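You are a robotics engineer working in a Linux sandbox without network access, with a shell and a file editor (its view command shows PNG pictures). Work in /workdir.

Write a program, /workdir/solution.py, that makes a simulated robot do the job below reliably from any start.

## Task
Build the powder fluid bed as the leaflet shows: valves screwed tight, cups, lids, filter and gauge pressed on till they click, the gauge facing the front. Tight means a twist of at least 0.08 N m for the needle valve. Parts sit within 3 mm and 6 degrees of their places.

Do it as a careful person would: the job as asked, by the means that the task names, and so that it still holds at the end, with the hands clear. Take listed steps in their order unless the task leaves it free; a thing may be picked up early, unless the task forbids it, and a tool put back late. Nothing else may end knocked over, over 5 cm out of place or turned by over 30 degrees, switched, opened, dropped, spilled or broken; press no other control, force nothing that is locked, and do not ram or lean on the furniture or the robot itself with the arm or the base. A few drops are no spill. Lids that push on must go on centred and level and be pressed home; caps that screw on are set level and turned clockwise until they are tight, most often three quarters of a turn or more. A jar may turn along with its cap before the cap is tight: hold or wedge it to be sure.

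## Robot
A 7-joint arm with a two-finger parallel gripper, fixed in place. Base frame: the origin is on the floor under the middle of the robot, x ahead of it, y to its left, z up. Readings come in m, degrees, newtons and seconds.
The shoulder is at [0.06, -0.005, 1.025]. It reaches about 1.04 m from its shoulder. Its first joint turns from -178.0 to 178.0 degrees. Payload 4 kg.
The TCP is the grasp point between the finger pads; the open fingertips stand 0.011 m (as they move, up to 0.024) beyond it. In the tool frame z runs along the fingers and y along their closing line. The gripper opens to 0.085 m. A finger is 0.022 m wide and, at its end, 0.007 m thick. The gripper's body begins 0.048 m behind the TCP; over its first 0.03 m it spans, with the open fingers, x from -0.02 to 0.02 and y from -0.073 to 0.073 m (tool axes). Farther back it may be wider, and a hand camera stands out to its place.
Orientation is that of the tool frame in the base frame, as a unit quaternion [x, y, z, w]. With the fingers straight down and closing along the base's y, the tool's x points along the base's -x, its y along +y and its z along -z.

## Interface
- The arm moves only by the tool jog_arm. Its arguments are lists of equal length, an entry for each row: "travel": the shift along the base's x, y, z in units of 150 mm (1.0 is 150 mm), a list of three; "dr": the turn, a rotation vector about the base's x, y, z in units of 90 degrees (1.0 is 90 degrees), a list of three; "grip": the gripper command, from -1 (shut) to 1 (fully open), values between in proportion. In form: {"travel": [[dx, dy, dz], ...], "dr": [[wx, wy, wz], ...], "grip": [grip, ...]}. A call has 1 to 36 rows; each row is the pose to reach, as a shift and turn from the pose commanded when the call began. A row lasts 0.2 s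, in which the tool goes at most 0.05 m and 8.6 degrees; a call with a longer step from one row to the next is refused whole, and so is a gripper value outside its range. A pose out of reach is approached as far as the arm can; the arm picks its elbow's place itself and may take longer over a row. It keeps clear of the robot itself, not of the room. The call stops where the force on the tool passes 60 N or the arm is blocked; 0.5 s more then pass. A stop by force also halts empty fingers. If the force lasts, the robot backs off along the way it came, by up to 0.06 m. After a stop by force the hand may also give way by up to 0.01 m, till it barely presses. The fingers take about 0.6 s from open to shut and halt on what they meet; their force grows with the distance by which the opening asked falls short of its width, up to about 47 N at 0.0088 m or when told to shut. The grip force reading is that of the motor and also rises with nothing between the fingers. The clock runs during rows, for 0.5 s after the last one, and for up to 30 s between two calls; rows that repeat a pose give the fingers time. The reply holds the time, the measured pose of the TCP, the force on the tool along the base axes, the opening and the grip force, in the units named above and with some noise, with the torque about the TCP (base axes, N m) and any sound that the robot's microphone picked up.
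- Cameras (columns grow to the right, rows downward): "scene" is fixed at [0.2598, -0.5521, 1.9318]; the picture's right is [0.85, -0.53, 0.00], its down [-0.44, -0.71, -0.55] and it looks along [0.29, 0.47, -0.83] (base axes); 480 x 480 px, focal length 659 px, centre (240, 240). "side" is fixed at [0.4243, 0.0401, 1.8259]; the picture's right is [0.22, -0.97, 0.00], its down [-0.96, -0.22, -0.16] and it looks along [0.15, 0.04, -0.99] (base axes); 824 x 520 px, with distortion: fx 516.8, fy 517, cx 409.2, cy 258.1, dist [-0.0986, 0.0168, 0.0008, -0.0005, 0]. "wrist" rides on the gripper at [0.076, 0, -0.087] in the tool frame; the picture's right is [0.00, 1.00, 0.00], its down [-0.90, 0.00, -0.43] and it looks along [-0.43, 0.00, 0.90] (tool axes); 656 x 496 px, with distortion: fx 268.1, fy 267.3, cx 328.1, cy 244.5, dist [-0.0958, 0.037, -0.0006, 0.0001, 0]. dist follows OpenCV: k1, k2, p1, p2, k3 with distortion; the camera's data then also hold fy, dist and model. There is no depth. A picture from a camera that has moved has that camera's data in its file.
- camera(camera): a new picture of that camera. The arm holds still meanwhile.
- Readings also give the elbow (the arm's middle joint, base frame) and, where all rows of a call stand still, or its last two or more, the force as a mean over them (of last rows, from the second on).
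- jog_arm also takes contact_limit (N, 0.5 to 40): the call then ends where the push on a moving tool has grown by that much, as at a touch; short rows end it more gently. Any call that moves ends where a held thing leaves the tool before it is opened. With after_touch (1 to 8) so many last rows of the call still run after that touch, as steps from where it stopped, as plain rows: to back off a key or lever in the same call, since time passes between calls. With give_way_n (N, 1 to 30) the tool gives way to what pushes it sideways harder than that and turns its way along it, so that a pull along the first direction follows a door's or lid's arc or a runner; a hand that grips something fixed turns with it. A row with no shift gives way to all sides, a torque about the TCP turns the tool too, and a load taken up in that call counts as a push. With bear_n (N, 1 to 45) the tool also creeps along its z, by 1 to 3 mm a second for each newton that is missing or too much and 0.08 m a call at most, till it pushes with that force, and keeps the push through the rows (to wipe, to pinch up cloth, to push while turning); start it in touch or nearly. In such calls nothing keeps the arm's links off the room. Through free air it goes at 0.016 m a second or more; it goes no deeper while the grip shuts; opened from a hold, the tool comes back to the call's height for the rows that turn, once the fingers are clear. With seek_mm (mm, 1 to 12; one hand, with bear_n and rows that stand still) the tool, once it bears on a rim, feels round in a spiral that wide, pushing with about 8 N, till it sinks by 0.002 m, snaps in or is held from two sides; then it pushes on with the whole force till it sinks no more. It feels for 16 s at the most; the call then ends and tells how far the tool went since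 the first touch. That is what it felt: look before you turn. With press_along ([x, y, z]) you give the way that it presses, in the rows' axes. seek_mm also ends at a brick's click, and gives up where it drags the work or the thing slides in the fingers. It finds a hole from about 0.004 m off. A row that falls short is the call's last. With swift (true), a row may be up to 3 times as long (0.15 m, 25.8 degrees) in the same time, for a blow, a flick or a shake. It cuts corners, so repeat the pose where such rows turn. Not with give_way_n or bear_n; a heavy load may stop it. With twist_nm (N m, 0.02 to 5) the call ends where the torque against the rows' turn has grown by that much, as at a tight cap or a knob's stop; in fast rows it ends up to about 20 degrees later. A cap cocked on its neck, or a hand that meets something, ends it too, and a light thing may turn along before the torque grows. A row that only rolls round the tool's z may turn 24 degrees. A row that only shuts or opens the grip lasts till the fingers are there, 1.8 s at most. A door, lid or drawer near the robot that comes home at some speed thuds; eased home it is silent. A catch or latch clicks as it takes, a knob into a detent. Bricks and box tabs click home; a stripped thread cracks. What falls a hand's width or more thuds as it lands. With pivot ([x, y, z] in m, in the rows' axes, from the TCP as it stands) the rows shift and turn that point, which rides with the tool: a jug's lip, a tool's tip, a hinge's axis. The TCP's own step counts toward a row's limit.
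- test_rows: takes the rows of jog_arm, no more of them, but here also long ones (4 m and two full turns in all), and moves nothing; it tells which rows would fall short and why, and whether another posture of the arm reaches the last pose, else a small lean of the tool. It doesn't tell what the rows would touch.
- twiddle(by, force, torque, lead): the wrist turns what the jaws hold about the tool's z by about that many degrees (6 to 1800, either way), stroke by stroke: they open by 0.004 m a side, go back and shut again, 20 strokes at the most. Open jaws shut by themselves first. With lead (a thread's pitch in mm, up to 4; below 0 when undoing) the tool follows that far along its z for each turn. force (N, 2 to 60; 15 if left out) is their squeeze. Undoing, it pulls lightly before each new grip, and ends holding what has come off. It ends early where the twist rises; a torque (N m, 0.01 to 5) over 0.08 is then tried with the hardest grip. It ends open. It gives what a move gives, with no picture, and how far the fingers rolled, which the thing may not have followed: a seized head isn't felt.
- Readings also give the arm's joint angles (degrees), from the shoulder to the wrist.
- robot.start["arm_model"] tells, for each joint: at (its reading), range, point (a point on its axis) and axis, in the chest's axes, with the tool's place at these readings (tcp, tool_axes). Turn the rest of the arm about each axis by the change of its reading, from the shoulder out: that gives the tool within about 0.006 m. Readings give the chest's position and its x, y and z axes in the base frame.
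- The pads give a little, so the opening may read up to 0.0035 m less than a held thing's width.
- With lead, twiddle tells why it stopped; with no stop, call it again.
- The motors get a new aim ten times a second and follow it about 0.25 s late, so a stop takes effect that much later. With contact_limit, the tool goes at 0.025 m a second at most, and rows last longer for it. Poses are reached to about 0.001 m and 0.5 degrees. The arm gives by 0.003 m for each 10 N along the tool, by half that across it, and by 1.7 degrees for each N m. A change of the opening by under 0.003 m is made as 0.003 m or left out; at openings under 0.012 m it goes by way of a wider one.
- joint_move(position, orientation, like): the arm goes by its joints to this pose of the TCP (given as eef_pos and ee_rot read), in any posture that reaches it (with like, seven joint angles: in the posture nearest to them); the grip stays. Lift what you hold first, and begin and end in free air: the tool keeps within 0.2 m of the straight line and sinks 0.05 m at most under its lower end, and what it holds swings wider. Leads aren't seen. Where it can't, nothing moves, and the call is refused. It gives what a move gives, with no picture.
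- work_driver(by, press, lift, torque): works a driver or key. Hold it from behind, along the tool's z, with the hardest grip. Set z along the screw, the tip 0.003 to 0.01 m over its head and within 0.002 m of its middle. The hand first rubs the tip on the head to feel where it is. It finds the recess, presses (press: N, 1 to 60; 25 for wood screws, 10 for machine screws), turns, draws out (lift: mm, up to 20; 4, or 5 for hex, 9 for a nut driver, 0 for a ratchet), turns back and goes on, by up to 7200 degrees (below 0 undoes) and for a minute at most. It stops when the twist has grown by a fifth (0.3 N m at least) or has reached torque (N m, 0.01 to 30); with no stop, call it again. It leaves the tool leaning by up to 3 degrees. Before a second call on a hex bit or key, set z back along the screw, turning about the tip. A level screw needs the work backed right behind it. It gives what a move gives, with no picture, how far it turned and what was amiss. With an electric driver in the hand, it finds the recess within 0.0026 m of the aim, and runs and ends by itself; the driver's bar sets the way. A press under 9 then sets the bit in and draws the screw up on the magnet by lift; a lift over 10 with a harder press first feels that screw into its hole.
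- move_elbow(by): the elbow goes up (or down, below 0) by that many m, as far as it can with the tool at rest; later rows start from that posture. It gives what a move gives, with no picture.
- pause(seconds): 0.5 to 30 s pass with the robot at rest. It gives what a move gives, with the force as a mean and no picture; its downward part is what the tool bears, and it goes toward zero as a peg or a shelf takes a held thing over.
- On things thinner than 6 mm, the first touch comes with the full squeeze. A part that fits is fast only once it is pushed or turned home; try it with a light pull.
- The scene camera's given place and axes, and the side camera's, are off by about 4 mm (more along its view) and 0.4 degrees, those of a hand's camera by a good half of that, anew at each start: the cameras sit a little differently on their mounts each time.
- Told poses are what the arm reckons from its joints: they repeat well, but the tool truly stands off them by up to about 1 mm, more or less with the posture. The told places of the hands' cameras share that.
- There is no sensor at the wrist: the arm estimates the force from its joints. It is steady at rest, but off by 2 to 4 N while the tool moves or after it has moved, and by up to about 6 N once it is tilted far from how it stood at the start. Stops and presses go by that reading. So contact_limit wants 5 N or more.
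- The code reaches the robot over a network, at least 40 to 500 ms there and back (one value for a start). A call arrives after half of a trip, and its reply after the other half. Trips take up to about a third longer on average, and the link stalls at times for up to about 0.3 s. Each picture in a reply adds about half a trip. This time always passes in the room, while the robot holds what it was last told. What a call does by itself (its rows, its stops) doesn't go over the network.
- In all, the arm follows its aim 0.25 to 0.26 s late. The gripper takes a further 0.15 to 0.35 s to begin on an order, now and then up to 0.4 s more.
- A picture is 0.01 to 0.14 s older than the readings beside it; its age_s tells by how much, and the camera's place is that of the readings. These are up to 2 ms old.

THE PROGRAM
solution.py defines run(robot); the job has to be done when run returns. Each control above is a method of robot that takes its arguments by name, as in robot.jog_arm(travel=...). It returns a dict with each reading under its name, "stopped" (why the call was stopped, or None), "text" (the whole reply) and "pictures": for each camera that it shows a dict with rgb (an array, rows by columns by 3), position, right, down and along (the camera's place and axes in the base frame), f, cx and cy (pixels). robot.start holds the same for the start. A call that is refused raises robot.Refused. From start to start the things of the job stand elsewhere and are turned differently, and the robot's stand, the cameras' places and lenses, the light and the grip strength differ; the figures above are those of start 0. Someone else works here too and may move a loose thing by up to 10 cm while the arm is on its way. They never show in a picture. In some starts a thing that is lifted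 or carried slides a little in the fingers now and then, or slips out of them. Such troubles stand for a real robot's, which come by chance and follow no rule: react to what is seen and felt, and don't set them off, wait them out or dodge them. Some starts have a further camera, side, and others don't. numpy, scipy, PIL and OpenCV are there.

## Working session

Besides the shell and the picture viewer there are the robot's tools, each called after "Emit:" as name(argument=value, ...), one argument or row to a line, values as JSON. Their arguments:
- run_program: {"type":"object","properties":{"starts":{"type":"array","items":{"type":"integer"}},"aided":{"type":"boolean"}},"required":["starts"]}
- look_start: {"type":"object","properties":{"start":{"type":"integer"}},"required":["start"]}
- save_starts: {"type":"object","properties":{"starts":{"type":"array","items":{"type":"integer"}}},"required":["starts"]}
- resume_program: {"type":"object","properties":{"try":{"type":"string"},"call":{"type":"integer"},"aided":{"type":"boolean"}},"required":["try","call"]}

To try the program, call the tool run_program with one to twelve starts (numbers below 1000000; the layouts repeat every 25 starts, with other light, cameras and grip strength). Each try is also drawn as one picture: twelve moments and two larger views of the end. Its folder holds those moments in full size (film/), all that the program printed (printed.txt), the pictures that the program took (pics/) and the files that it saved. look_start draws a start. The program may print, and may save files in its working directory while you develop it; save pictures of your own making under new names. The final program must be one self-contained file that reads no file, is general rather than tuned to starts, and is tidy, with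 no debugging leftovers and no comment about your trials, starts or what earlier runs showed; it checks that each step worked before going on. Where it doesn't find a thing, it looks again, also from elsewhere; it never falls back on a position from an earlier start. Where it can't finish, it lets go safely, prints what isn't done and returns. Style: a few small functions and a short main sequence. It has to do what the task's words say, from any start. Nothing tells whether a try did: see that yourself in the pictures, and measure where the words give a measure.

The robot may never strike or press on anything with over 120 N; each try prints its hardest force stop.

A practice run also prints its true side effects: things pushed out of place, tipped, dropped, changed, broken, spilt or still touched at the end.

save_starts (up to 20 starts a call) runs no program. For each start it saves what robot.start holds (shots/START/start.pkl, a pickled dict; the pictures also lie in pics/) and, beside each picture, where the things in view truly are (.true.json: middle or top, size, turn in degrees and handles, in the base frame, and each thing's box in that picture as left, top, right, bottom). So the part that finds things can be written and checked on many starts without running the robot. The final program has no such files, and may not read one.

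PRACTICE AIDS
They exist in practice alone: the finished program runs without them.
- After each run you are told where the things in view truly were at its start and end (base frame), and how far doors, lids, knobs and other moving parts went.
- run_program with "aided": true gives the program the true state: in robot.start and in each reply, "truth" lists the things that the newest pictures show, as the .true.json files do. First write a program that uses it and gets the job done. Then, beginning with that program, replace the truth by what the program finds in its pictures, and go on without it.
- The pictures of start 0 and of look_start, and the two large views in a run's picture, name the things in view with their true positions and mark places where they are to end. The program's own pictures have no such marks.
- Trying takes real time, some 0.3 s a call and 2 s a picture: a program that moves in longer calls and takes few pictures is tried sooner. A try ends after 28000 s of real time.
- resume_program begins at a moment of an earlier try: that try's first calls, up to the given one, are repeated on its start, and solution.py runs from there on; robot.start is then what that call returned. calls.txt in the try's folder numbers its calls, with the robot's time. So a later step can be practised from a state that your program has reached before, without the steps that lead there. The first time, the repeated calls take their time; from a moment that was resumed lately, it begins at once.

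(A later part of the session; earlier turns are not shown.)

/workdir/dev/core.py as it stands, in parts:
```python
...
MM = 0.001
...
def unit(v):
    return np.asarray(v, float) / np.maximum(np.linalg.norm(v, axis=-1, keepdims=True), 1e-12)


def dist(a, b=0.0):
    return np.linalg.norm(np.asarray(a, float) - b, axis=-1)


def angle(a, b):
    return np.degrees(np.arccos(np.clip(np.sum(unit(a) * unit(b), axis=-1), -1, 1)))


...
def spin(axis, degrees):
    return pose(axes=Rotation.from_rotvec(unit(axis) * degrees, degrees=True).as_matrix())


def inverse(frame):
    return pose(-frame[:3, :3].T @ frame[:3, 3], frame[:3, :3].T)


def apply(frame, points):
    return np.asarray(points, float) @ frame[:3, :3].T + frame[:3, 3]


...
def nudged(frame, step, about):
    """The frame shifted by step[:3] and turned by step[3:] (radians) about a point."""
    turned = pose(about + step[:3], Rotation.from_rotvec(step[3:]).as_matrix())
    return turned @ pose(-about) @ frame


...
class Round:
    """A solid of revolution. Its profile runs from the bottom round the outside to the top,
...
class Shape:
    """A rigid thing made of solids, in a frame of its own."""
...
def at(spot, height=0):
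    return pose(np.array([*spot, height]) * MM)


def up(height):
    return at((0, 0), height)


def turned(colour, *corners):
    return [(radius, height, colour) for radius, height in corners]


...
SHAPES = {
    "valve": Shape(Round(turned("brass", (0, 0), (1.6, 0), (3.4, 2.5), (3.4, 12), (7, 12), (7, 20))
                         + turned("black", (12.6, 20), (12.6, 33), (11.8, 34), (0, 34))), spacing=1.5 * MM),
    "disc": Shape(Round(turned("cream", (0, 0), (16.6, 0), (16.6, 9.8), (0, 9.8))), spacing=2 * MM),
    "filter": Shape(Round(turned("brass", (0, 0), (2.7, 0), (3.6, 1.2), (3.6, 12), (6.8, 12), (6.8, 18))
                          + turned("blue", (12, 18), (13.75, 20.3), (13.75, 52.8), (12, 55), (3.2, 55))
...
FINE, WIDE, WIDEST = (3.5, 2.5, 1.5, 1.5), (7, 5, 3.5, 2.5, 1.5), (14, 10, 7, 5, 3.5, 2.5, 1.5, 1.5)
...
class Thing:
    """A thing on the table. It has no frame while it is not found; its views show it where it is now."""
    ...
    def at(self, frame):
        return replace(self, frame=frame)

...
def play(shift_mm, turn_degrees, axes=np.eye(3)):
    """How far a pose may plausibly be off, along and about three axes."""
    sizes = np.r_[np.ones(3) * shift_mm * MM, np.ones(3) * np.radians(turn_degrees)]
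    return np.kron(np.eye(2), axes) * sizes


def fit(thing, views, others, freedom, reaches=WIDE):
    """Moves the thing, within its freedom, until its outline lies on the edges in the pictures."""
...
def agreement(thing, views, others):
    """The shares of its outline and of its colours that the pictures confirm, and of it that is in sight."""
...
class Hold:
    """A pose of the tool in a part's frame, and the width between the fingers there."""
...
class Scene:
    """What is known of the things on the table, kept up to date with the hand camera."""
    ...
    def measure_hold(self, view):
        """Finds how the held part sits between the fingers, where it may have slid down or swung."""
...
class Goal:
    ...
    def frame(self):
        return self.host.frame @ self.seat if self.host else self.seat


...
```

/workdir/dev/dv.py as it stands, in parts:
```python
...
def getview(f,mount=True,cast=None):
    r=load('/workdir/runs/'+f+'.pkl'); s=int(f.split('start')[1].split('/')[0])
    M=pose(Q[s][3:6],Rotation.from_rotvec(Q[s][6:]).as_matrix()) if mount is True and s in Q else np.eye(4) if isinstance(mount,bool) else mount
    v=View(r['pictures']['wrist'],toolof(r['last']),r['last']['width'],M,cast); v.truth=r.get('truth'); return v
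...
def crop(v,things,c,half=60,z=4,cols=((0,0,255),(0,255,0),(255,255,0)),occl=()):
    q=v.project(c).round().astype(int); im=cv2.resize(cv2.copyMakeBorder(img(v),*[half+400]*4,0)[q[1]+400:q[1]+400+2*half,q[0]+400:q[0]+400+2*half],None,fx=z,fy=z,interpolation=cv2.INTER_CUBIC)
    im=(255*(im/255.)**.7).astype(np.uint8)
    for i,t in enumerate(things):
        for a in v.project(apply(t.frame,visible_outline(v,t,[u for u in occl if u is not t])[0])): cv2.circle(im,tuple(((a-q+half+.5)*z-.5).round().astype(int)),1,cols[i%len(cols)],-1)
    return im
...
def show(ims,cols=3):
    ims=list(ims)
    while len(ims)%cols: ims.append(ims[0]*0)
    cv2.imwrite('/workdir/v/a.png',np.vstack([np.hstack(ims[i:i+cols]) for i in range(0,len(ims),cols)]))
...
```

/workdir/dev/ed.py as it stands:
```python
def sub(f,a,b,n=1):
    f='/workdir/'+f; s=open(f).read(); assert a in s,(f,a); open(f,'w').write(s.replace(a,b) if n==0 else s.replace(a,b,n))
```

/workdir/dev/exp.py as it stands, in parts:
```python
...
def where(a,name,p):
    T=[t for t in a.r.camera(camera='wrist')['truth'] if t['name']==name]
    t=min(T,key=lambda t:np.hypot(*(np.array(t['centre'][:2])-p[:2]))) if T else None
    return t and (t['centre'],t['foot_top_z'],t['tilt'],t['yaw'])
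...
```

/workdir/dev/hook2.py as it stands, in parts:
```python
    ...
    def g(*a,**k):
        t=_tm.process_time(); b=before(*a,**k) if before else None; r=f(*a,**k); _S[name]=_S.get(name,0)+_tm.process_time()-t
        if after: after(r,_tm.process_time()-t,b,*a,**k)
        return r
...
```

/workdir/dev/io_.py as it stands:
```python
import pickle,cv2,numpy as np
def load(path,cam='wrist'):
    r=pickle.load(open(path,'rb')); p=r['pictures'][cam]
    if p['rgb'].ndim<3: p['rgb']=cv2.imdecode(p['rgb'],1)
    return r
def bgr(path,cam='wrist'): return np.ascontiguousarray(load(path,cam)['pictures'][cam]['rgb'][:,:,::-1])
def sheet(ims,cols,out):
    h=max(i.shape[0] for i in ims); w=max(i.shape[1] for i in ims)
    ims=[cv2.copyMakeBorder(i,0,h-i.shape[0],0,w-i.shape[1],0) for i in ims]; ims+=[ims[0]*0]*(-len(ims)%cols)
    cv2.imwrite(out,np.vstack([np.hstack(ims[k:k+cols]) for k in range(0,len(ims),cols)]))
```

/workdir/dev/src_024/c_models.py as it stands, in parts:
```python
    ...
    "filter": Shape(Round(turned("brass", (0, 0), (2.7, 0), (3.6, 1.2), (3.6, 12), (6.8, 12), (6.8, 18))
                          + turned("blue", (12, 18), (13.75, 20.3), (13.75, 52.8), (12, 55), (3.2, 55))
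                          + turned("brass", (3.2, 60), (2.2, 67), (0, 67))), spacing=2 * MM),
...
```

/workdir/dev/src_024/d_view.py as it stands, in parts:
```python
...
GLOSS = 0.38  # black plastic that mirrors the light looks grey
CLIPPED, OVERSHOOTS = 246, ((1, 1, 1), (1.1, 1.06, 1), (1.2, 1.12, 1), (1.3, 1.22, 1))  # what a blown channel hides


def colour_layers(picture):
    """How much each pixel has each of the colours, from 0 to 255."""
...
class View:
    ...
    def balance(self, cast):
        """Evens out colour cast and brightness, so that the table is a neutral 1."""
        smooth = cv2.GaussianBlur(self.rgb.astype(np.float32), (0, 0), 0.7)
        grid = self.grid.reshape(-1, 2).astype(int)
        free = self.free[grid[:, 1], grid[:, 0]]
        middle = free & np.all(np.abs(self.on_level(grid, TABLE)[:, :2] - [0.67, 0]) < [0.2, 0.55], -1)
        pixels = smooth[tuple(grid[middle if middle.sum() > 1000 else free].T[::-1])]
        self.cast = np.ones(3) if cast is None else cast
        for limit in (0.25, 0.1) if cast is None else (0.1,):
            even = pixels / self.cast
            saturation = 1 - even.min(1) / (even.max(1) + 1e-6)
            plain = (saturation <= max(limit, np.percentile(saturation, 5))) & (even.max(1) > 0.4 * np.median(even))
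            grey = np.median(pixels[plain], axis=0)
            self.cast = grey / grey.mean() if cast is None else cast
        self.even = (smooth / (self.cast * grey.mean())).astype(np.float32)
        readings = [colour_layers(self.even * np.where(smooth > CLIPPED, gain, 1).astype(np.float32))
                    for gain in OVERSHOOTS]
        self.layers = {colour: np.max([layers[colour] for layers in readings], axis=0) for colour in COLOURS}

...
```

```bash
cd /workdir; cat > dev/bench_hold.py <<'E'
from dv import *
import re
TN={'valve':'needle valve','disc':'porous disc','cup':'powder cup','lid':'cup lid','filter':'air filter','gauge':'air gauge'}
def cases():
    out=[]
    for d in sorted(glob.glob('/workdir/runs/02[0127]_*')+glob.glob('/workdir/runs/016_*')+glob.glob('/workdir/runs/0[3-9]*')):
        run=d.split('/')[-1]; k=None
        if not os.path.exists(d+'/log.txt'): continue
        for l in open(d+'/log.txt'):
            m=re.match(r'#\d+ pic (\d+)',l)
            if m: k=int(m[1])
            m=re.match(r'  hold (.*) shift\(tool\) (\[.*?\]) rot (\[.*?\]) (\[.*?\]) err(\[.*?\])',l)
            if m and os.path.exists(f'{d}/s{k:03d}.pkl'): out.append((run,k,m[1],np.array(eval(m[2])),np.array(eval(m[3])),eval(m[4]),np.array(eval(m[5]))))
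    return out
def setup(c):
    run,k,name,sh,rot,agr,err=c
    S=pickle.load(open(f'/workdir/runs/{run}/s{k:03d}.pkl','rb')); v=getview(f'{run}/p{k:03d}',S['mount'],S['cast'])
    after=inverse(S['hold'][0]); t=Thing(name,after); before=nudged(after,-np.r_[sh*MM,np.radians(rot)],t.middle)
    true=t.at(v.tool@after).middle-err*MM
    return v,t.at(v.tool@before),true
if __name__=='__main__':
    C=cases(); print(len(C))
    import collections
    for kind in TN:
        E=np.array([c[6] for c in C if c[2].endswith(kind)]); Sh=np.array([dist(c[3]) for c in C if c[2].endswith(kind)])
        print(kind,len(E),'med err',np.median(E,0),'>3mm',(np.abs(E).max(1)>3).sum(),'>5',(np.abs(E).max(1)>5).sum(),'shift>3',(Sh>3).sum())
    for c in C:
        if np.abs(c[6]).max()>3.4 or dist(c[3])>3.5: print(c[0],c[1],c[2],'shift',c[3],'rot',c[4],c[5],'err',c[6])
E
python3 dev/bench_hold.py
```

```text
820
valve 194 med err [-0.9 -0.5 -0.6] >3mm 2 >5 0 shift>3 1
disc 175 med err [-0.3 -0.5 -0.4] >3mm 0 >5 0 shift>3 2
cup 171 med err [-0.2 -0.5 -0.1] >3mm 3 >5 1 shift>3 11
lid 154 med err [ 0.1 -0.5  0.2] >3mm 0 >5 0 shift>3 2
filter 72 med err [-0.4  -0.45 -0.1 ] >3mm 8 >5 6 shift>3 8
gauge 54 med err [-0.2 -0.3 -0.9] >3mm 7 >5 2 shift>3 4
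016_start62 104 gauge shift [-1.6  0.1  2.3] rot [0.1 2.4 0.3] [0.87, 1.0, 0.96] err [-1.2 -1.8 -4. ]
016_start62 129 filter shift [-3.   0.9  2.7] rot [-0.1 -2.2 -0. ] [0.68, 0.82, 0.95] err [-0.9  0.4 -3.1]
016_start63 92 gauge shift [-0.9  0.4  1.9] rot [0.2 2.  0.1] [0.77, 0.99, 0.94] err [ 2.7 -1.6 -3.6]
016_start65 43 disc shift [0.7 0.8 4.3] rot [ 0.  -1.5  0. ] [0.9, 0.81, 0.93] err [ 0.3 -0.3  1.7]
016_start65 63 green cup shift [-0.9  0.4  5.9] rot [-0.  -0.6 -0. ] [0.75, 0.84, 0.96] err [-0.6 -0.3  0.5]
016_start65 64 green cup shift [-3.   0.4  3.9] rot [ 0.2 -0.4  0. ] [0.81, 0.85, 0.94] err [-0.6 -1.2  0.7]
016_start67 53 green cup shift [-0.3  0.8  8.3] rot [ 0.1 -0.5  0. ] [0.69, 0.93, 0.95] err [-0.2 -0.4 -0.2]
020_start69 85 filter shift [-4.2  0.2  3.6] rot [ 0.5 -2.9  0.2] [0.74, 0.87, 0.97] err [-3.2 -0.2 -5.1]
020_start70 87 gauge shift [-7.  -0.1  8.1] rot [ 0.2  2.9 -0.2] [0.74, 0.75, 0.92] err [0.4 0.5 1.8]
021_start75 53 green cup shift [-4.2  0.4 10.7] rot [ 0.2 -0.   0.1] [0.71, 0.5, 0.92] err [0.6 0.1 3.7]
021_start76 88 gauge shift [-1.5  0.1  2.8] rot [ 0.   2.8 -0.1] [0.86, 0.99, 0.92] err [-2.9 -4.  -4.8]
021_start77 55 valve shift [ 1.  -0.5 -0.9] rot [-0.  -0.  -0.1] [1.0, 0.98, 0.96] err [-2.6 -3.6 -2. ]
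021_start77 95 purple lid shift [-0.4  0.3  5.2] rot [-0.  0. -0.] [0.83, 0.97, 0.64] err [-1.  -1.3  1.5]
021_start81 90 filter shift [ 2.2 -0.3 -3.4] rot [-0.2  2.3 -0.2] [0.71, 0.65, 0.96] err [-0.4 -0.8  1.6]
021_start82 48 green cup shift [-3.6 -1.2  6.9] rot [-0.1  1.  -0. ] [0.73, 0.86, 0.92] err [-0.1  0.9  0.2]
021_start93 78 filter shift [-4.7  0.7  5.8] rot [ 0.  -1.6  0. ] [0.76, 0.89, 0.89] err [-2.6 -1.3 -5.7]
021_start93 79 filter shift [ 1.   0.4 -0.3] rot [0.3 6.4 0. ] [0.75, 0.83, 0.91] err [-1.4 -1.4 -4.4]
021_start93 83 gauge shift [-0.4 -0.3  2.9] rot [-0.1  0.1 -0.2] [0.5, 0.68, 0.9] err [-0.5  0.8 23.7]
021_start93 84 gauge shift [-4.2  0.3  8.1] rot [-0.1 -9.1  0.1] [0.64, 0.92, 0.87] err [-5.2  1.4 14.9]
022_start84 67 disc shift [ 3.1  0.  -4.1] rot [-0.2  3.4 -0. ] [0.82, 0.77, 0.98] err [ 2.4 -1.1  3. ]
022_start85 100 purple cup shift [-0.9  0.2  4.2] rot [0.2 0.  0. ] [0.77, 0.86, 0.95] err [ 1.1 -1.1  0.7]
022_start85 142 purple cup shift [-0.8  1.1 20.4] rot [-0.2 -0.5 -0. ] [0.76, 0.87, 0.96] err [ 0.8 -0.5  0.3]
027_start238 33 valve shift [ 0.2 -0.3  0.8] rot [ 0.1  0.5 -0.2] [0.96, 0.9, 0.92] err [-0.1 -3.6 -0.2]
027_start253 74 orange cup shift [-4.8 -0.2 -1.2] rot [-0.7  1.1  0.4] [0.51, 0.68, 0.97] err [ 1.5 -6.5  1.7]
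027_start253 75 orange cup shift [-5.2 -0.2  2.2] rot [ 0.2  0.6 -0.1] [0.48, 0.83, 0.98] err [ 0.6 -1.6  1.9]
027_start253 97 filter shift [-4.9 -0.5  6.1] rot [-0.2 -1.2 -0. ] [0.66, 0.86, 0.92] err [-4.1  0.5 -7.6]
027_start253 98 filter shift [ 0.2 -0.  -0.4] rot [0.3 0.1 0.1] [0.66, 0.85, 0.92] err [-3.6  1.1 -7.5]
027_start253 103 filter shift [-3.2 -0.3  3.4] rot [ 0.2 -2.4  0.1] [0.63, 0.87, 0.94] err [-1.3  0.3 -5.7]
027_start253 104 filter shift [ 0.8 -0.4  0.3] rot [0.5 4.8 0.2] [0.77, 0.86, 0.95] err [-0.7  0.6 -5.4]
027_start257 112 gauge shift [-1.3 -0.1  2.8] rot [ 0.1  2.9 -0.1] [0.86, 0.99, 0.96] err [-2.5 -4.3 -4.2]
```

```bash
cd /workdir; cat > dev/t.py <<'E'
from bench_hold import *
C=cases(); sel=[('027_start253',97),('020_start69',85),('021_start93',78),('016_start62',104),('021_start76',88),('027_start257',112),('027_start253',74),('021_start93',83),('016_start63',92)]
ims=[]
for r,k in sel:
    c=[c for c in C if c[:2]==(r,k)][0]; v,t,true=setup(c)
    print(r,k,t.name,'prior err',((t.middle-true)/MM).round(1),np.round(agreement(t,[v],()),2),'after',c[5],c[6])
    ims.append(crop(v,[t],t.middle,half=80 if t.kind!='cup' else 160,z=2.5 if t.kind!='cup' else 1.25))
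show(ims,3)
E
python3 dev/t.py
```

```text
027_start253 97 filter prior err [-1.  -0.1 -0.4] [0.45 0.74 0.95] after [0.66, 0.86, 0.92] [-4.1  0.5 -7.6]
020_start69 85 filter prior err [-0.1 -0.6 -0.5] [0.48 0.79 0.93] after [0.74, 0.87, 0.97] [-3.2 -0.2 -5.1]
021_start93 78 filter prior err [1.1 0.1 0.7] [0.59 0.8  0.93] after [0.76, 0.89, 0.89] [-2.6 -1.3 -5.7]
016_start62 104 gauge prior err [-0.3 -0.4 -1.8] [0.74 1.   0.96] after [0.87, 1.0, 0.96] [-1.2 -1.8 -4. ]
021_start76 88 gauge prior err [-2.  -2.4 -2.2] [0.66 1.   0.95] after [0.86, 0.99, 0.92] [-2.9 -4.  -4.8]
027_start257 112 gauge prior err [-2.1 -2.8 -1.5] [0.74 0.99 0.94] after [0.86, 0.99, 0.96] [-2.5 -4.3 -4.2]
027_start253 74 orange cup prior err [  2.1 -10.   -1.7] [0.15 0.5  0.97] after [0.51, 0.68, 0.97] [ 1.5 -6.5  1.7]
021_start93 83 gauge prior err [-0.2  0.4 26.6] [0.34 0.64 0.93] after [0.5, 0.68, 0.9] [-0.5  0.8 23.7]
016_start63 92 gauge prior err [ 1.3 -1.5 -2. ] [0.7  1.   0.95] after [0.77, 0.99, 0.94] [ 2.7 -1.6 -3.6]
```

View /workdir/v/a.png

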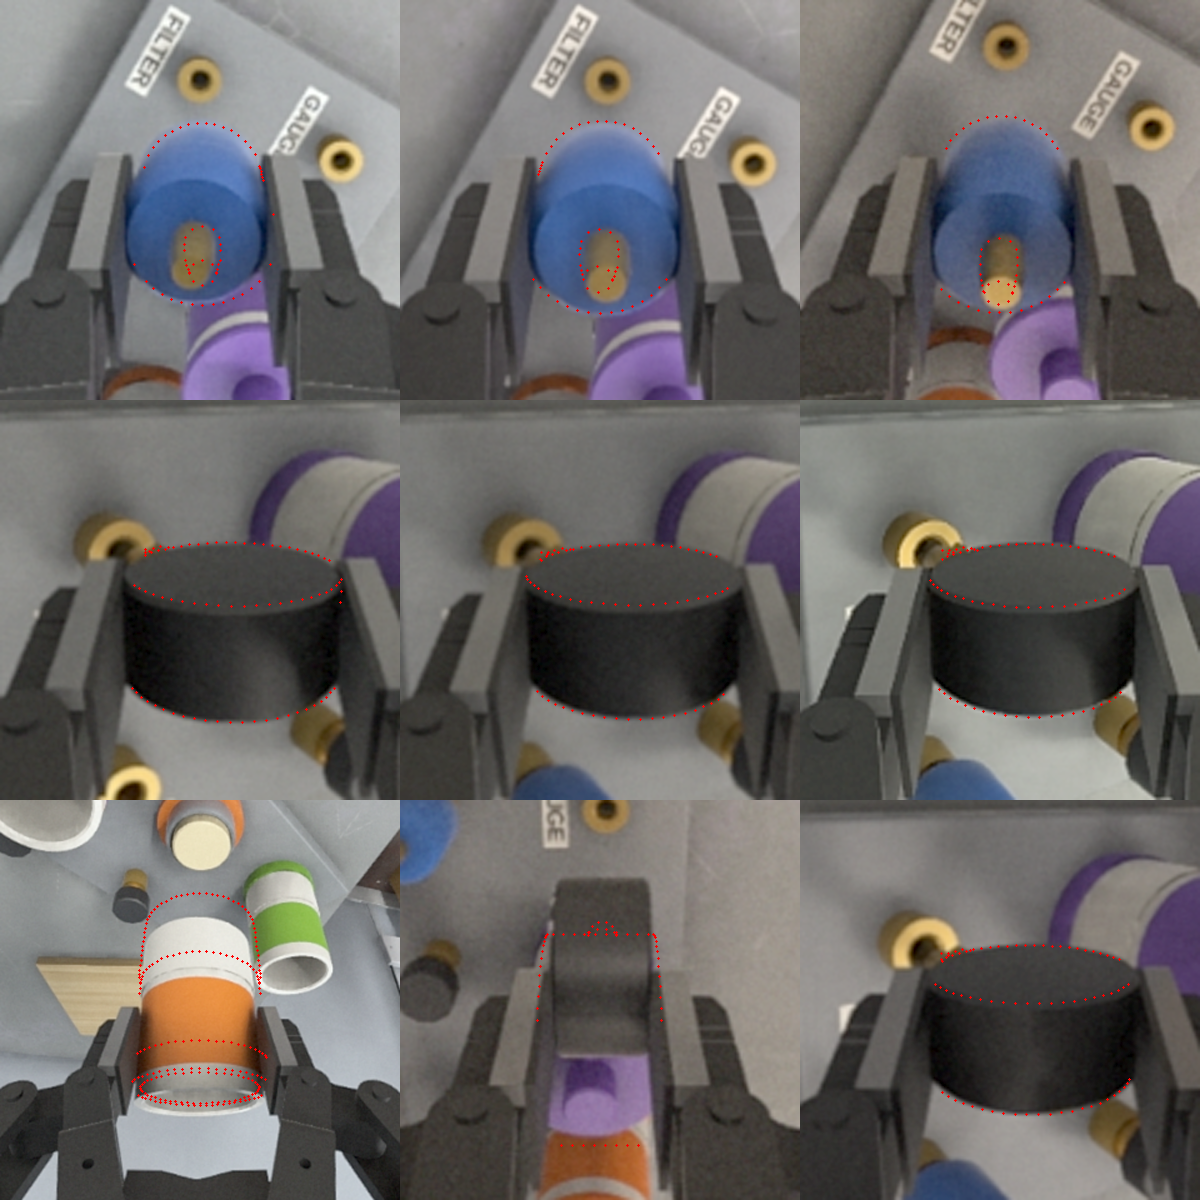

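```bash
cd /workdir; cat > dev/t.py <<'E'
from bench_hold import *
C=cases()
ims=[]
F=[c for c in C if c[2]=='filter']; G=[c for c in C if c[2]=='gauge']
def side(c):
    v,t,true=setup(c); return angle(v.eye-t.middle,t.frame[:3,2]),v,t
L=sorted([(side(c)[0],i) for i,c in enumerate(F) if i%2==0]); print([round(a) for a,_ in L])
for a,i in (L[-1],L[-3],L[-6],L[-12]):
    _,v,t=side(F[i]); fit(t,[v],(),play(1,1),WIDE); ims.append(crop(v,[],t.middle,half=100,z=2)); ims.append(crop(v,[t],t.middle,half=100,z=2))
show(ims,4)
E
python3 dev/t.py
```

```text
[12, 13, 13, 13, 16, 16, 19, 19, 19, 20, 20, 20, 20, 21, 21, 21, 23, 23, 26, 27, 27, 27, 27, 28, 33, 34, 89, 90, 90, 90, 90, 90, 90, 91, 91, 92]
```

View /workdir/v/a.png

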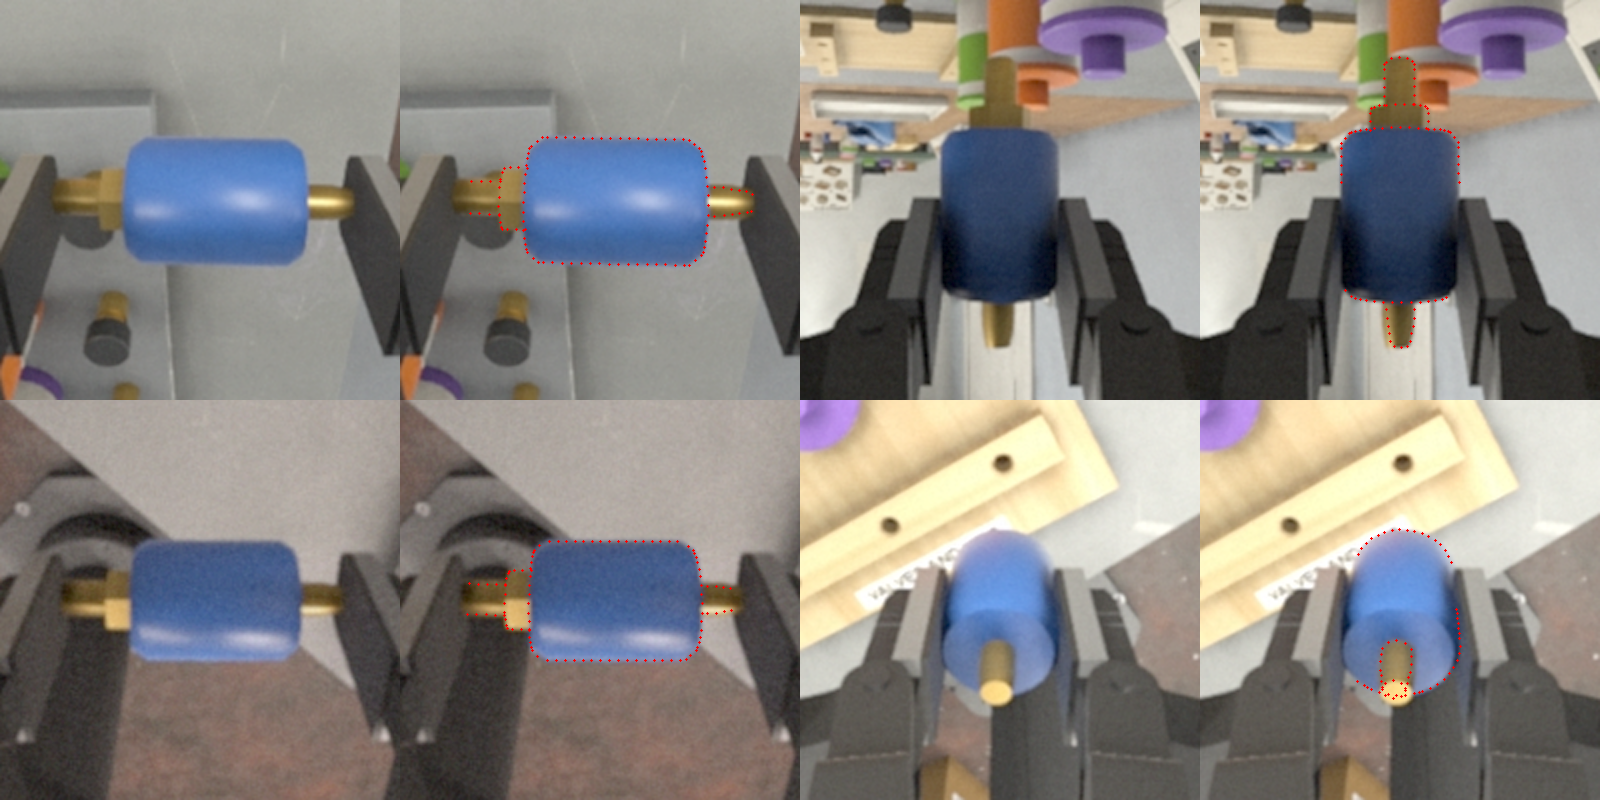

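```bash
cd /workdir; cat dev/ed.py; cat > dev/e.py <<'E'
from ed import sub
sub('src/c_models.py','(12, 18), (13.75, 20.3), (13.75, 52.8), (12, 55)','(12, 18), (13.75, 20.6), (13.75, 52.4), (12, 55)')
sub('src/d_view.py','''CLIPPED, OVERSHOOTS = 246, ((1, 1, 1), (1.1, 1.06, 1), (1.2, 1.12, 1), (1.3, 1.22, 1))  # what a blown channel hides
''','''CLIPPED, TINTS = 246, ((0, 0, 0), (1.13, 1.09, 1), (1.39, 1.3, 1), (1.75, 1.45, 1))  # what blown channels may hide
''')
sub('src/d_view.py','''        readings = [colour_layers(self.even * np.where(smooth > CLIPPED, gain, 1).astype(np.float32))
                    for gain in OVERSHOOTS]
''','''        readings = [colour_layers(np.maximum(self.even, (smooth > CLIPPED) * self.even[..., 2:] * np.float32(tint)))
                    for tint in TINTS]
''')
E
python3 dev/e.py; python3 build.py
cat > dev/t.py <<'E'
from bench_hold import *
import sys
C=cases()
class A: pass
def runit(c):
    v,t,true=setup(c); sc=Scene(None); sc.held=t; sc.hold=Hold(inverse(t.frame)@v.tool,0); e0=(t.middle-true)/MM
    sc.measure_hold(v); return e0,(t.middle-true)/MM,agreement(t,[v],())
for c in C:
    if c[2]==sys.argv[1]:
        e0,e,a=runit(c)
        print(c[0],c[1],'prior',e0.round(1),'old',c[6],c[5][0],'new',e.round(1),np.round(a,2),'<<<' if np.abs(e).max()>2.8 else '')
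E
python3 dev/t.py filter
```

```text
def sub(f,a,b,n=1):
    f='/workdir/'+f; s=open(f).read(); assert a in s,(f,a); open(f,'w').write(s.replace(a,b) if n==0 else s.replace(a,b,n))
016_start62 109 prior [-0.5  1.8  0.1] old [ 0.8  1.6 -0.1] 0.81 new [ 0.8  1.6 -0.1] [0.82 0.95 0.97] 
016_start62 110 prior [1.9 1.4 0.4] old [ 1.3  1.3 -0. ] 0.92 new [1.3 1.3 0. ] [0.92 0.94 0.99] 
016_start62 114 prior [-0.6  0.   0. ] old [ 0.4 -0.2  0.3] 0.87 new [ 0.4 -0.2  0.3] [0.87 0.74 0.98] 
016_start62 115 prior [ 1.1  0.1 -0.1] old [ 0.6  0.4 -0.1] 0.84 new [ 0.6  0.3 -0.1] [0.87 0.74 0.99] 
016_start62 116 prior [-0.4 -0.   0.5] old [ 0.1 -0.9  0.4] 0.91 new [ 0.1 -0.9  0.4] [0.9  0.76 0.96] 
016_start62 117 prior [ 1.  -0.6  0.4] old [ 0.9 -0.4  0.3] 0.89 new [ 0.9 -0.4  0.3] [0.89 0.76 0.96] 
016_start62 118 prior [-0.2 -0.7 -0.1] old [ 0.1 -0.5  0. ] 0.85 new [ 0.1 -0.5  0. ] [0.85 0.76 0.98] 
016_start62 119 prior [ 0.4  0.3 -0.3] old [-0.   0.2 -0.3] 0.86 new [-0.   0.2 -0.3] [0.88 0.76 0.96] 
016_start62 120 prior [-0.8  1.5  0.1] old [0.7 1.8 0.9] 0.9 new [0.7 1.8 0.9] [0.91 0.78 0.92] 
016_start62 121 prior [0.6 1.8 2.5] old [0.  1.3 1.2] 0.82 new [0.  1.3 1.2] [0.83 0.73 0.94] 
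016_start62 122 prior [-0.2  1.7  0.6] old [0.5 2.  1.7] 0.91 new [0.5 2.  1.7] [0.91 0.77 0.92] 
016_start62 123 prior [-0.   2.8  1.9] old [0.3 2.2 1.8] 0.86 new [0.3 2.2 1.8] [0.85 0.74 0.93] 
016_start62 128 prior [1.2 0.5 1.9] old [0.8 0.9 1.1] 0.78 new [0.6 0.8 0.9] [0.71 0.79 0.95] 
016_start62 129 prior [0.9 1.9 0.3] old [-0.9  0.4 -3.1] 0.68 new [ 1.   1.8 -0.1] [0.76 0.77 0.96] 
016_start63 85 prior [-0.5  0.8 -2. ] old [ 0.1  0.  -1.1] 0.76 new [-0.  -0.  -0.8] [0.61 0.88 0.95] 
016_start63 86 prior [ 0.1 -1.  -1.5] old [-0.3 -0.8  0.6] 0.8 new [-0.6 -0.7 -0.3] [0.66 0.86 0.96] 
016_start64 93 prior [0.8 0.3 0.5] old [ 0.8 -0.6 -1.7] 0.74 new [ 0.8 -0.6 -0.7] [0.71 0.84 0.99] 
016_start64 94 prior [ 1.3 -1.2 -1.7] old [ 0.5 -0.8 -2.7] 0.75 new [ 0.9 -0.5 -0.4] [0.71 0.85 0.96] 
016_start65 110 prior [-0.2 -0.2 -0.7] old [-0.1 -1.2 -1.4] 0.78 new [-0.  -1.3 -0.6] [0.69 0.83 0.96] 
016_start65 111 prior [-0.2 -1.2 -1.8] old [-0.1 -1.  -1.9] 0.76 new [-0.2 -1.2 -1.5] [0.7  0.86 0.97] 
016_start66 103 prior [0.9 1.4 0.8] old [0.8 0.9 1.4] 0.77 new [0.6 0.7 1.1] [0.74 0.77 0.93] 
016_start66 104 prior [0.4 0.9 0.4] old [0.2 1.2 0.2] 0.71 new [-0.4  0.6 -0.8] [0.71 0.76 0.92] 
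016_start67 85 prior [-0.3 -0.3 -1.6] old [-0.5 -1.1 -0.9] 0.69 new [-0.6 -1.  -1. ] [0.7  0.81 0.91] 
016_start67 86 prior [-0.7 -0.8 -0. ] old [-0.4 -0.7  0.2] 0.81 new [-0.7 -0.8  0. ] [0.75 0.74 0.9 ] 
020_start69 85 prior [-0.1 -0.6 -0.5] old [-3.2 -0.2 -5.1] 0.74 new [-2.3 -0.8 -1.3] [0.73 0.85 0.96] 
020_start69 86 prior [-2.2 -0.4 -4.3] old [-0.4 -1.  -1.7] 0.74 new [-2.3 -0.5 -2.8] [0.76 0.87 0.95] <<<
020_start70 81 prior [-0.3  0.7  0.3] old [-0.4 -0.2  1.4] 0.77 new [-1.3 -0.5 -0.2] [0.76 0.79 0.93] 
020_start70 82 prior [ 0.4 -0.1  1.7] old [-0.3  0.3  1.5] 0.83 new [-0.5  0.2  1.3] [0.79 0.78 0.93] 
020_start71 84 prior [-0.3  0.7  0.5] old [-0.4  0.7  0.5] 0.77 new [-0.5  1.1  0.1] [0.69 0.93 0.92] 
020_start71 85 prior [0.  0.4 1.8] old [-0.3  0.8  1. ] 0.76 new [-0.   0.2  1.5] [0.75 0.87 0.93] 
020_start72 89 prior [ 0.4  0.5 -0.3] old [-1.2 -0.8 -0.6] 0.64 new [-1.  -0.9 -0.1] [0.77 0.79 0.92] 
020_start72 90 prior [-1.1 -1.5  0. ] old [-1.2 -1.4 -0.3] 0.76 new [-1.5 -1.6 -0.5] [0.76 0.79 0.95] 
020_start73 87 prior [-1.3 -0.3 -0.2] old [-1.4 -1.1  0.6] 0.87 new [-1.4 -1.1  0.6] [0.88 0.97 0.99] 
020_start73 88 prior [-1.  -1.6  0.6] old [-1.7 -1.4 -0. ] 0.89 new [-1.7 -1.4 -0. ] [0.91 0.96 0.98] 
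020_start73 95 prior [-1.  -0.9  0.5] old [-2.3 -2.   0.3] 0.72 new [-2.3 -1.9  0.4] [0.8  0.73 0.92] 
020_start73 96 prior [-1.2 -1.6  1.2] old [-1.3 -1.5  1.3] 0.74 new [-1.  -1.2  0.2] [0.76 0.72 0.95] 
020_start74 81 prior [ 0.2 -0.5  0.4] old [-0.7 -1.  -1.4] 0.71 new [-0.7 -1.2 -0.9] [0.78 0.85 0.97] 
020_start74 82 prior [-0.8 -1.2 -1.9] old [-0.5 -1.2 -1.8] 0.71 new [-0.5 -1.3 -1.3] [0.76 0.83 0.98] 
021_start75 95 prior [ 1.   0.3 -0.1] old [ 1.3 -0.4  0.8] 0.89 new [ 1.3 -0.4  0.8] [0.89 0.91 0.98] 
021_start75 96 prior [ 1.1 -0.1  0.6] old [ 0.8 -0.4  0.1] 0.94 new [ 0.6 -0.6 -0.1] [0.94 0.91 0.99] 
021_start75 103 prior [-0.6 -0.5  1.1] old [-0.6 -0.9  0.5] 0.62 new [ 0.3 -0.5 -0.5] [0.73 0.63 0.94] 
021_start75 104 prior [-0.1 -0.1  0.6] old [-0.2  0.   0.5] 0.75 new [-0.2  0.1  0.9] [0.82 0.72 0.94] 
021_start76 81 prior [-0.2 -0.3  0. ] old [-0.8 -1.9 -0.7] 0.79 new [-0.9 -1.9 -0.6] [0.77 0.75 0.94] 
021_start76 82 prior [-0.9 -2.5 -0.8] old [-1.2 -2.1 -0.7] 0.74 new [-1.2 -2.2 -0.5] [0.76 0.75 0.95] 
021_start77 105 prior [-1.6 -1.1 -0.5] old [-1.7 -1.4 -0.3] 0.68 new [-1.7 -1.5 -0.1] [0.72 0.8  0.99] 
021_start77 106 prior [-1.8 -2.1  0.1] old [-1.6 -1.9  0.1] 0.79 new [-1.5 -2.   1.2] [0.75 0.81 0.95] 
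021_start79 78 prior [-1.  -0.4  0.1] old [ 0.2  0.2 -0. ] 0.76 new [0.  0.3 0.1] [0.77 0.8  0.94] 
021_start79 79 prior [1.  0.5 0.6] old [0.9 0.3 1. ] 0.79 new [0.8 0.6 1.4] [0.81 0.8  0.93] 
021_start81 89 prior [ 0.7 -0.5 -2.3] old [ 1.3 -2.1 -2.7] 0.64 new [ 1.  -1.5 -0.5] [0.73 0.65 0.93] 
021_start81 90 prior [ 0.4 -1.7 -2.3] old [-0.4 -0.8  1.6] 0.71 new [-0.  -1.   0.7] [0.75 0.7  0.98] 
021_start82 89 prior [-1.2 -0.2 -0.2] old [-0.8  0.5 -1. ] 0.73 new [-0.9  0.7 -0.5] [0.77 0.82 0.97] 
021_start82 90 prior [-0.6 -0.1 -1. ] old [-0.6  0.2 -1.6] 0.69 new [-0.2  0.8  0.4] [0.72 0.81 0.94] 
021_start93 78 prior [1.1 0.1 0.7] old [-2.6 -1.3 -5.7] 0.76 new [-0.2 -0.3 -0.5] [0.74 0.84 0.92] 
021_start93 79 prior [-2.4 -1.2 -4.9] old [-1.4 -1.4 -4.4] 0.75 new [-2.3 -1.4 -2.6] [0.72 0.8  0.9 ] 
022_start78 139 prior [-0.7  0.2  0.1] old [-1.2  0.9 -2.3] 0.73 new [-1.7  1.  -3.3] [0.65 0.83 0.93] <<<
022_start78 140 prior [-0.2  0.7 -2.7] old [-0.5  1.1 -1.1] 0.68 new [-1.8  1.3 -5.4] [0.64 0.82 0.87] <<<
022_start78 144 prior [ 0.9 -0.1 -0.8] old [-0.   1.6 -2. ] 0.64 new [ 0.3  1.6 -1.5] [0.7  0.83 0.92] 
022_start78 145 prior [-0.3  2.2 -1.4] old [ 0.4  1.6 -0.5] 0.65 new [ 0.5  1.8 -0.4] [0.68 0.8  0.94] 
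027_start209 93 prior [ 1.2 -1.5 -0.3] old [ 0.8 -0.7  0.9] 0.85 new [ 0.8 -0.7  0.9] [0.86 0.87 0.98] 
027_start209 94 prior [0.6 0.1 1.6] old [ 0.5 -0.   0.4] 0.84 new [0.5 0.  0.4] [0.85 0.96 0.98] 
027_start209 98 prior [-0.6 -1.2  0.1] old [ 0.2 -1.1  0.6] 0.93 new [ 0.2 -1.1  0.6] [0.93 0.86 0.93] 
027_start209 99 prior [ 0.7 -0.6  0.2] old [ 0.4 -0.8  0.1] 0.81 new [ 0.5 -0.8  0.1] [0.8  0.85 0.93] 
027_start224 90 prior [-0.5 -0.1 -1. ] old [-1.  -0.8 -1.8] 0.68 new [-0.9 -0.9 -1.2] [0.71 0.84 0.97] 
027_start224 91 prior [-2.  -0.7 -1.5] old [-1.4 -0.6 -1.3] 0.74 new [-1.3 -0.7 -0.6] [0.77 0.83 0.95] 
027_start238 94 prior [-0.6 -0.1 -0.9] old [-1.3 -0.9 -1.5] 0.74 new [-1.3 -1.1 -0.4] [0.7  0.88 0.94] 
027_start238 95 prior [-0.8 -0.8 -1.9] old [-0.5 -0.9  1.4] 0.77 new [-1.  -0.7 -0.7] [0.64 0.86 0.94] 
027_start253 97 prior [-1.  -0.1 -0.4] old [-4.1  0.5 -7.6] 0.66 new [-0.1  0.8  0.3] [0.79 0.81 0.97] 
027_start253 98 prior [-3.7  1.1 -7.9] old [-3.6  1.1 -7.5] 0.66 new [-2.8  1.2 -4.7] [0.66 0.86 0.91] <<<
027_start253 103 prior [ 0.3 -0.  -1.3] old [-1.3  0.3 -5.7] 0.63 new [-0.6  0.8 -1.2] [0.62 0.87 0.94] 
027_start253 104 prior [-1.6  0.2 -5.5] old [-0.7  0.6 -5.4] 0.77 new [-2.2  0.4 -5.5] [0.58 0.88 0.92] <<<
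027_start257 105 prior [ 0.6 -0.6  0.7] old [-0.9 -2.  -1.5] 0.73 new [-0.4 -1.9 -0.1] [0.77 0.81 0.95] 
027_start257 106 prior [-1.5 -2.  -1.9] old [-1.  -2.1 -0.8] 0.72 new [-1.2 -2.3 -1.2] [0.79 0.81 0.92] 
```

```bash
cd /workdir; python3 dev/t.py gauge | cut -c1-150
```

```text
016_start62 103 prior [0.3 0.3 0.2] old [-0.5 -0.7 -1.9] 0.82 new [-0.5 -0.7 -1.9] [0.84 0.99 0.94] 
016_start62 104 prior [-0.3 -0.4 -1.8] old [-1.2 -1.8 -4. ] 0.87 new [-1.2 -1.8 -4. ] [0.87 1.   0.95] <<<
016_start63 91 prior [ 1.4 -0.  -0.8] old [ 1.7 -0.4 -2.4] 0.78 new [ 1.7 -0.4 -2.4] [0.78 0.98 0.95] 
016_start63 92 prior [ 1.3 -1.5 -2. ] old [ 2.7 -1.6 -3.6] 0.77 new [ 2.7 -1.6 -3.5] [0.79 0.99 0.95] <<<
016_start64 99 prior [-1.   1.3 -0.8] old [ 0.3 -0.7  0.3] 0.88 new [ 0.3 -0.7  0.3] [0.88 0.25 0.98] 
016_start64 100 prior [ 1.  -1.  -0.2] old [ 0.8 -1.1  0.4] 0.85 new [ 0.8 -1.1  0.4] [0.86 0.27 0.98] 
016_start64 104 prior [-0.4  0.6  0.4] old [ 0.7 -0.3  0.6] 0.85 new [ 0.7 -0.3  0.6] [0.85 0.95 0.92] 
016_start64 105 prior [ 2.  -1.7  1.3] old [ 1.9 -0.8  0.8] 0.84 new [ 1.9 -0.8  0.8] [0.8  0.95 0.93] 
016_start65 116 prior [-0.8 -0.7 -1.3] old [-0.7 -1.3 -0.9] 0.73 new [-4.5 -0.6 -2.2] [0.77 0.98 0.95] <<<
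016_start65 117 prior [-0.4 -0.3  0.5] old [-0.3  0.  -1. ] 0.91 new [-0.4  0.1 -1. ] [0.91 0.96 0.9 ] 
016_start66 108 prior [-0.2  0.2 -0.1] old [ 0.3 -0.2 -0.5] 0.85 new [ 0.3 -0.2 -0.5] [0.83 0.99 0.89] 
016_start66 109 prior [-0.2  0.4 -0.7] old [ 0.2 -0.1 -1.8] 0.82 new [ 0.2  0.  -1.7] [0.82 1.   0.89] 
016_start67 91 prior [ 0.2 -1.3 -1.5] old [-0.  -1.2 -0.9] 0.76 new [-0.1 -1.2 -0.9] [0.79 0.98 0.91] 
016_start67 92 prior [-0.5 -1.2 -0.1] old [-0.6 -1.3 -0.2] 0.74 new [-0.6 -1.2 -0.1] [0.76 0.96 0.9 ] 
020_start69 94 prior [ 0.9 -0.8  1.4] old [ 0.3 -1.   0.6] 0.82 new [ 0.3 -1.   0.6] [0.82 0.96 0.99] 
020_start69 95 prior [ 0.2 -2.4  0.9] old [-0.4 -1.5  0.4] 0.87 new [-0.5 -1.6  0.5] [0.85 0.96 0.98] 
020_start70 87 prior [-0.6  2.5 12.3] old [0.4 0.5 1.8] 0.74 new [ 0.2 -0.2 -0.8] [0.76 0.77 0.94] 
020_start70 88 prior [0.3 0.2 2.8] old [-0.4  0.8  1. ] 0.88 new [-0.4  0.8  1. ] [0.88 0.75 0.96] 
020_start71 90 prior [ 0.3 -0.6 -0.9] old [-1.   0.6 -0.6] 0.85 new [-1.   0.6 -0.6] [0.85 0.91 0.94] 
020_start71 91 prior [-0.7  0.8 -0.4] old [-1.5  0.8 -1.7] 0.84 new [-1.5  0.8 -1.7] [0.85 0.99 0.89] 
020_start72 94 prior [-0.1 -0.1 -0.8] old [-1.5 -0.5 -1.1] 0.93 new [-1.5 -0.5 -1.1] [0.93 0.97 0.9 ] 
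020_start72 95 prior [-0.8 -0.2 -0.4] old [-1.  -0.1 -0.3] 0.82 new [-1.  -0.1 -0.3] [0.87 0.96 0.89] 
020_start73 81 prior [-1.9 -0.   0.7] old [-1.3 -0.8 -0.8] 0.84 new [-1.3 -0.8 -0.7] [0.84 0.81 0.94] 
020_start73 82 prior [-0.5 -1.1 -0.8] old [-0.8 -1.  -1.5] 0.76 new [-0.8 -1.  -1.5] [0.75 0.74 0.95] 
020_start74 86 prior [-1.2  0.7  0.8] old [-0.9 -1.5  0.3] 0.84 new [-0.9 -1.5  0.3] [0.82 0.7  0.96] 
020_start74 87 prior [-0.3 -0.4  0. ] old [-0.5 -0.5 -0.6] 0.83 new [-0.5 -0.5 -0.6] [0.84 0.7  0.93] 
021_start75 89 prior [ 2.1 -1.1 -1.1] old [ 2.3 -0.1 -2.7] 0.58 new [ 2.3 -0.1 -2.7] [0.57 0.61 0.96] 
021_start75 90 prior [ 2.2  1.2 -1.5] old [ 2.3  0.9 -1.1] 0.78 new [ 2.3  0.9 -1.1] [0.79 0.63 0.95] 
021_start76 87 prior [-0.7 -1.5 -1.5] old [-1.8 -2.5 -1.8] 0.85 new [-1.8 -2.5 -1.8] [0.83 0.99 0.95] 
021_start76 88 prior [-2.  -2.4 -2.2] old [-2.9 -4.  -4.8] 0.86 new [-2.9 -4.  -4.8] [0.86 0.99 0.93] <<<
021_start77 111 prior [ 0.2 -2.3 -0.1] old [ 0.5 -2.6 -1.4] 1.0 new [ 0.5 -2.6 -1.4] [0.98 0.99 0.94] 
021_start77 112 prior [ 0.2 -3.2 -1.5] old [-0.1 -2.9 -1.7] 0.98 new [-0.1 -2.9 -1.7] [0.98 0.99 0.97] <<<
021_start79 84 prior [-0.   0.3  2.2] old [0.4 0.9 0.6] 0.89 new [0.4 0.9 0.6] [0.89 0.94 0.97] 
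021_start79 85 prior [ 0.8 -0.1  0.5] old [0.8 0.2 0.8] 0.88 new [0.8 0.2 0.8] [0.88 0.96 0.95] 
021_start79 89 prior [ 1.6  2.  -0.4] old [0.5 1.  0.2] 0.79 new [0.5 1.  0.2] [0.79 0.92 0.98] 
021_start79 90 prior [-0.   0.1  0.9] old [0.3 0.6 1. ] 0.87 new [0.3 0.6 1. ] [0.87 0.95 0.97] 
021_start81 84 prior [ 0.6  0.1 -0.3] old [-0.3 -0.3  0.5] 0.79 new [-0.4 -0.3  0.4] [0.79 0.96 0.91] 
021_start81 85 prior [-0.1  0.1  1.5] old [0.1 0.4 1.3] 0.71 new [-0.2  0.3  0.9] [0.76 0.97 0.92] 
021_start82 95 prior [-0.8 -0.7 -1. ] old [-1.1 -0.2 -2. ] 0.86 new [-1.1 -0.2 -2. ] [0.87 0.98 0.99] 
021_start82 96 prior [-0.7  0.2 -2.6] old [-1.2 -0.2 -2.5] 0.81 new [-1.2 -0.2 -2.5] [0.81 0.99 1.  ] 
021_start93 83 prior [-0.2  0.4 26.6] old [-0.5  0.8 23.7] 0.5 new [ 1.4 -0.1  2.9] [0.78 0.96 0.89] <<<
021_start93 84 prior [-1.1  0.3 23. ] old [-5.2  1.4 14.9] 0.64 new [ 0.2 -0.5  0.9] [0.93 1.   0.89] 
027_start209 87 prior [ 1.2  0.3 -1.3] old [ 0.9  0.  -0.5] 0.9 new [ 0.9  0.  -0.5] [0.9  0.99 0.9 ] 
027_start209 88 prior [ 0.6 -0.4 -0.2] old [ 0.8 -0.3 -0.6] 0.78 new [ 0.8 -0.3 -0.7] [0.78 0.98 0.9 ] 
027_start224 96 prior [-0.9  1.6 -1.2] old [-0.8 -0.2 -1.5] 0.83 new [-0.8 -0.2 -1.5] [0.83 0.71 0.95] 
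027_start224 97 prior [-0.8 -1.4 -0.7] old [-1.1 -0.7 -1.3] 0.82 new [-1.1 -0.7 -1.3] [0.82 0.71 0.95] 
027_start238 99 prior [ 0.6 -0.2 -1.8] old [ 1.1 -1.2 -2.9] 0.71 new [ 1.1 -1.2 -2.9] [0.74 0.97 0.94] <<<
027_start238 100 prior [ 1.  -1.2 -2.2] old [ 1.4 -1.8 -3.1] 0.74 new [ 0.9 -1.6 -2.5] [0.75 0.99 0.93] 
027_start253 109 prior [-0.3  0.3 -0.7] old [ 0.2  1.5 -1.9] 0.99 new [ 0.2  1.5 -1.9] [0.99 0.83 1.  ] 
027_start253 110 prior [ 0.6  2.  -2.6] old [ 0.6  1.9 -2.9] 0.98 new [ 0.6  1.9 -2.9] [0.98 0.81 0.98] <<<
027_start253 114 prior [-0.2  0.6 -1.4] old [-0.4  1.3 -1.3] 0.87 new [-0.4  1.3 -1.3] [0.87 0.99 0.93] 
027_start253 115 prior [ 0.3  1.6 -1.2] old [ 0.2  1.4 -0.7] 0.96 new [ 0.2  1.4 -0.7] [0.96 1.   0.89] 
027_start257 111 prior [ 0.2 -0.5 -1.1] old [-1.3 -2.1 -2. ] 0.9 new [-1.3 -2.1 -2. ] [0.89 0.99 0.94] 
027_start257 112 prior [-2.1 -2.8 -1.5] old [-2.5 -4.3 -4.2] 0.86 new [-2.5 -4.3 -4.1] [0.88 0.98 0.95] <<<
```

```bash
cd /workdir; cat > dev/t2.py <<'E'
from bench_hold import *
import core
C=[c for c in cases() if c[2]=='gauge']; D=[setup(c) for c in C]; D=[d for d in D if dist(d[1].middle,d[2])<5*MM]
def shape(prof):
    return Shape(SHAPES['gauge'].solids[0],Round(prof,up(45)@spin(X,90)),spacing=2*MM)
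def P(rb=19.7,zb=-10,rf=19.7,zf=10,ch=0): return turned("black",(0,zb),(rb-ch,zb),*([(rb,zb+ch*1.6)] if ch else []),(rf,zf),(18.1,zf))+turned("dial",(0,zf))
for kw in ({},dict(rb=19.2),dict(rb=18.8),dict(ch=.8),dict(ch=1.3),dict(zb=-9.3),dict(rb=19.3,rf=19.3),dict(rb=19.3,rf=19.3,zb=-9.5)):
    s=shape(P(**kw)); R=[]
    for v,t,true in D:
        u=Thing('gauge',t.frame,s); fit(u,[v],(),play((3,.4,3),(.4,2,.4),v.tool[:3,:3]),WIDE+FINE[2:]); m=apply(u.frame,t.shape.middle); e=(m-true)/MM+[.3,.5,.3]
        R.append((angle(v.eye-t.middle,t.frame[:3,1]),e@unit(t.middle-v.eye),dist(e),agreement(u,[v],())[0]))
    R=np.array(R); print(kw,*[f'| {n}: n{g.sum()} depth {R[g,1].mean():.1f} err {R[g,2].mean():.1f} agr {R[g,3].mean():.3f}' for n,g in (('back',R[:,0]<78),('side',abs(R[:,0]-90)<=12),('front',R[:,0]>102))])
E
python3 dev/t2.py
```

```text
{} | back: n19 depth 2.7 err 3.7 agr 0.849 | side: n21 depth 0.5 err 1.6 agr 0.847 | front: n11 depth 0.9 err 1.7 agr 0.801
{'rb': 19.2} | back: n19 depth 1.8 err 4.3 agr 0.811 | side: n21 depth -0.5 err 1.9 agr 0.819 | front: n11 depth -0.2 err 1.5 agr 0.810
{'rb': 18.8} | back: n19 depth 0.8 err 4.4 agr 0.754 | side: n21 depth -1.0 err 2.4 agr 0.793 | front: n11 depth -1.2 err 2.1 agr 0.807
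{'ch': 0.8} | back: n19 depth 2.0 err 4.0 agr 0.788 | side: n21 depth 0.4 err 1.6 agr 0.848 | front: n11 depth -0.9 err 1.9 agr 0.813
{'ch': 1.3} | back: n19 depth 1.7 err 4.0 agr 0.731 | side: n21 depth 0.3 err 1.7 agr 0.855 | front: n11 depth -1.9 err 2.7 agr 0.818
{'zb': -9.3} | back: n19 depth 1.0 err 2.6 agr 0.874 | side: n21 depth -0.7 err 1.7 agr 0.835 | front: n11 depth -0.6 err 1.8 agr 0.792
{'rb': 19.3, 'rf': 19.3} | back: n19 depth 1.3 err 3.6 agr 0.842 | side: n21 depth -1.3 err 2.2 agr 0.822 | front: n11 depth -0.2 err 1.4 agr 0.863
{'rb': 19.3, 'rf': 19.3, 'zb': -9.5} | back: n19 depth -0.0 err 3.0 agr 0.834 | side: n21 depth -2.2 err 2.5 agr 0.825 | front: n11 depth -1.4 err 2.2 agr 0.853
```

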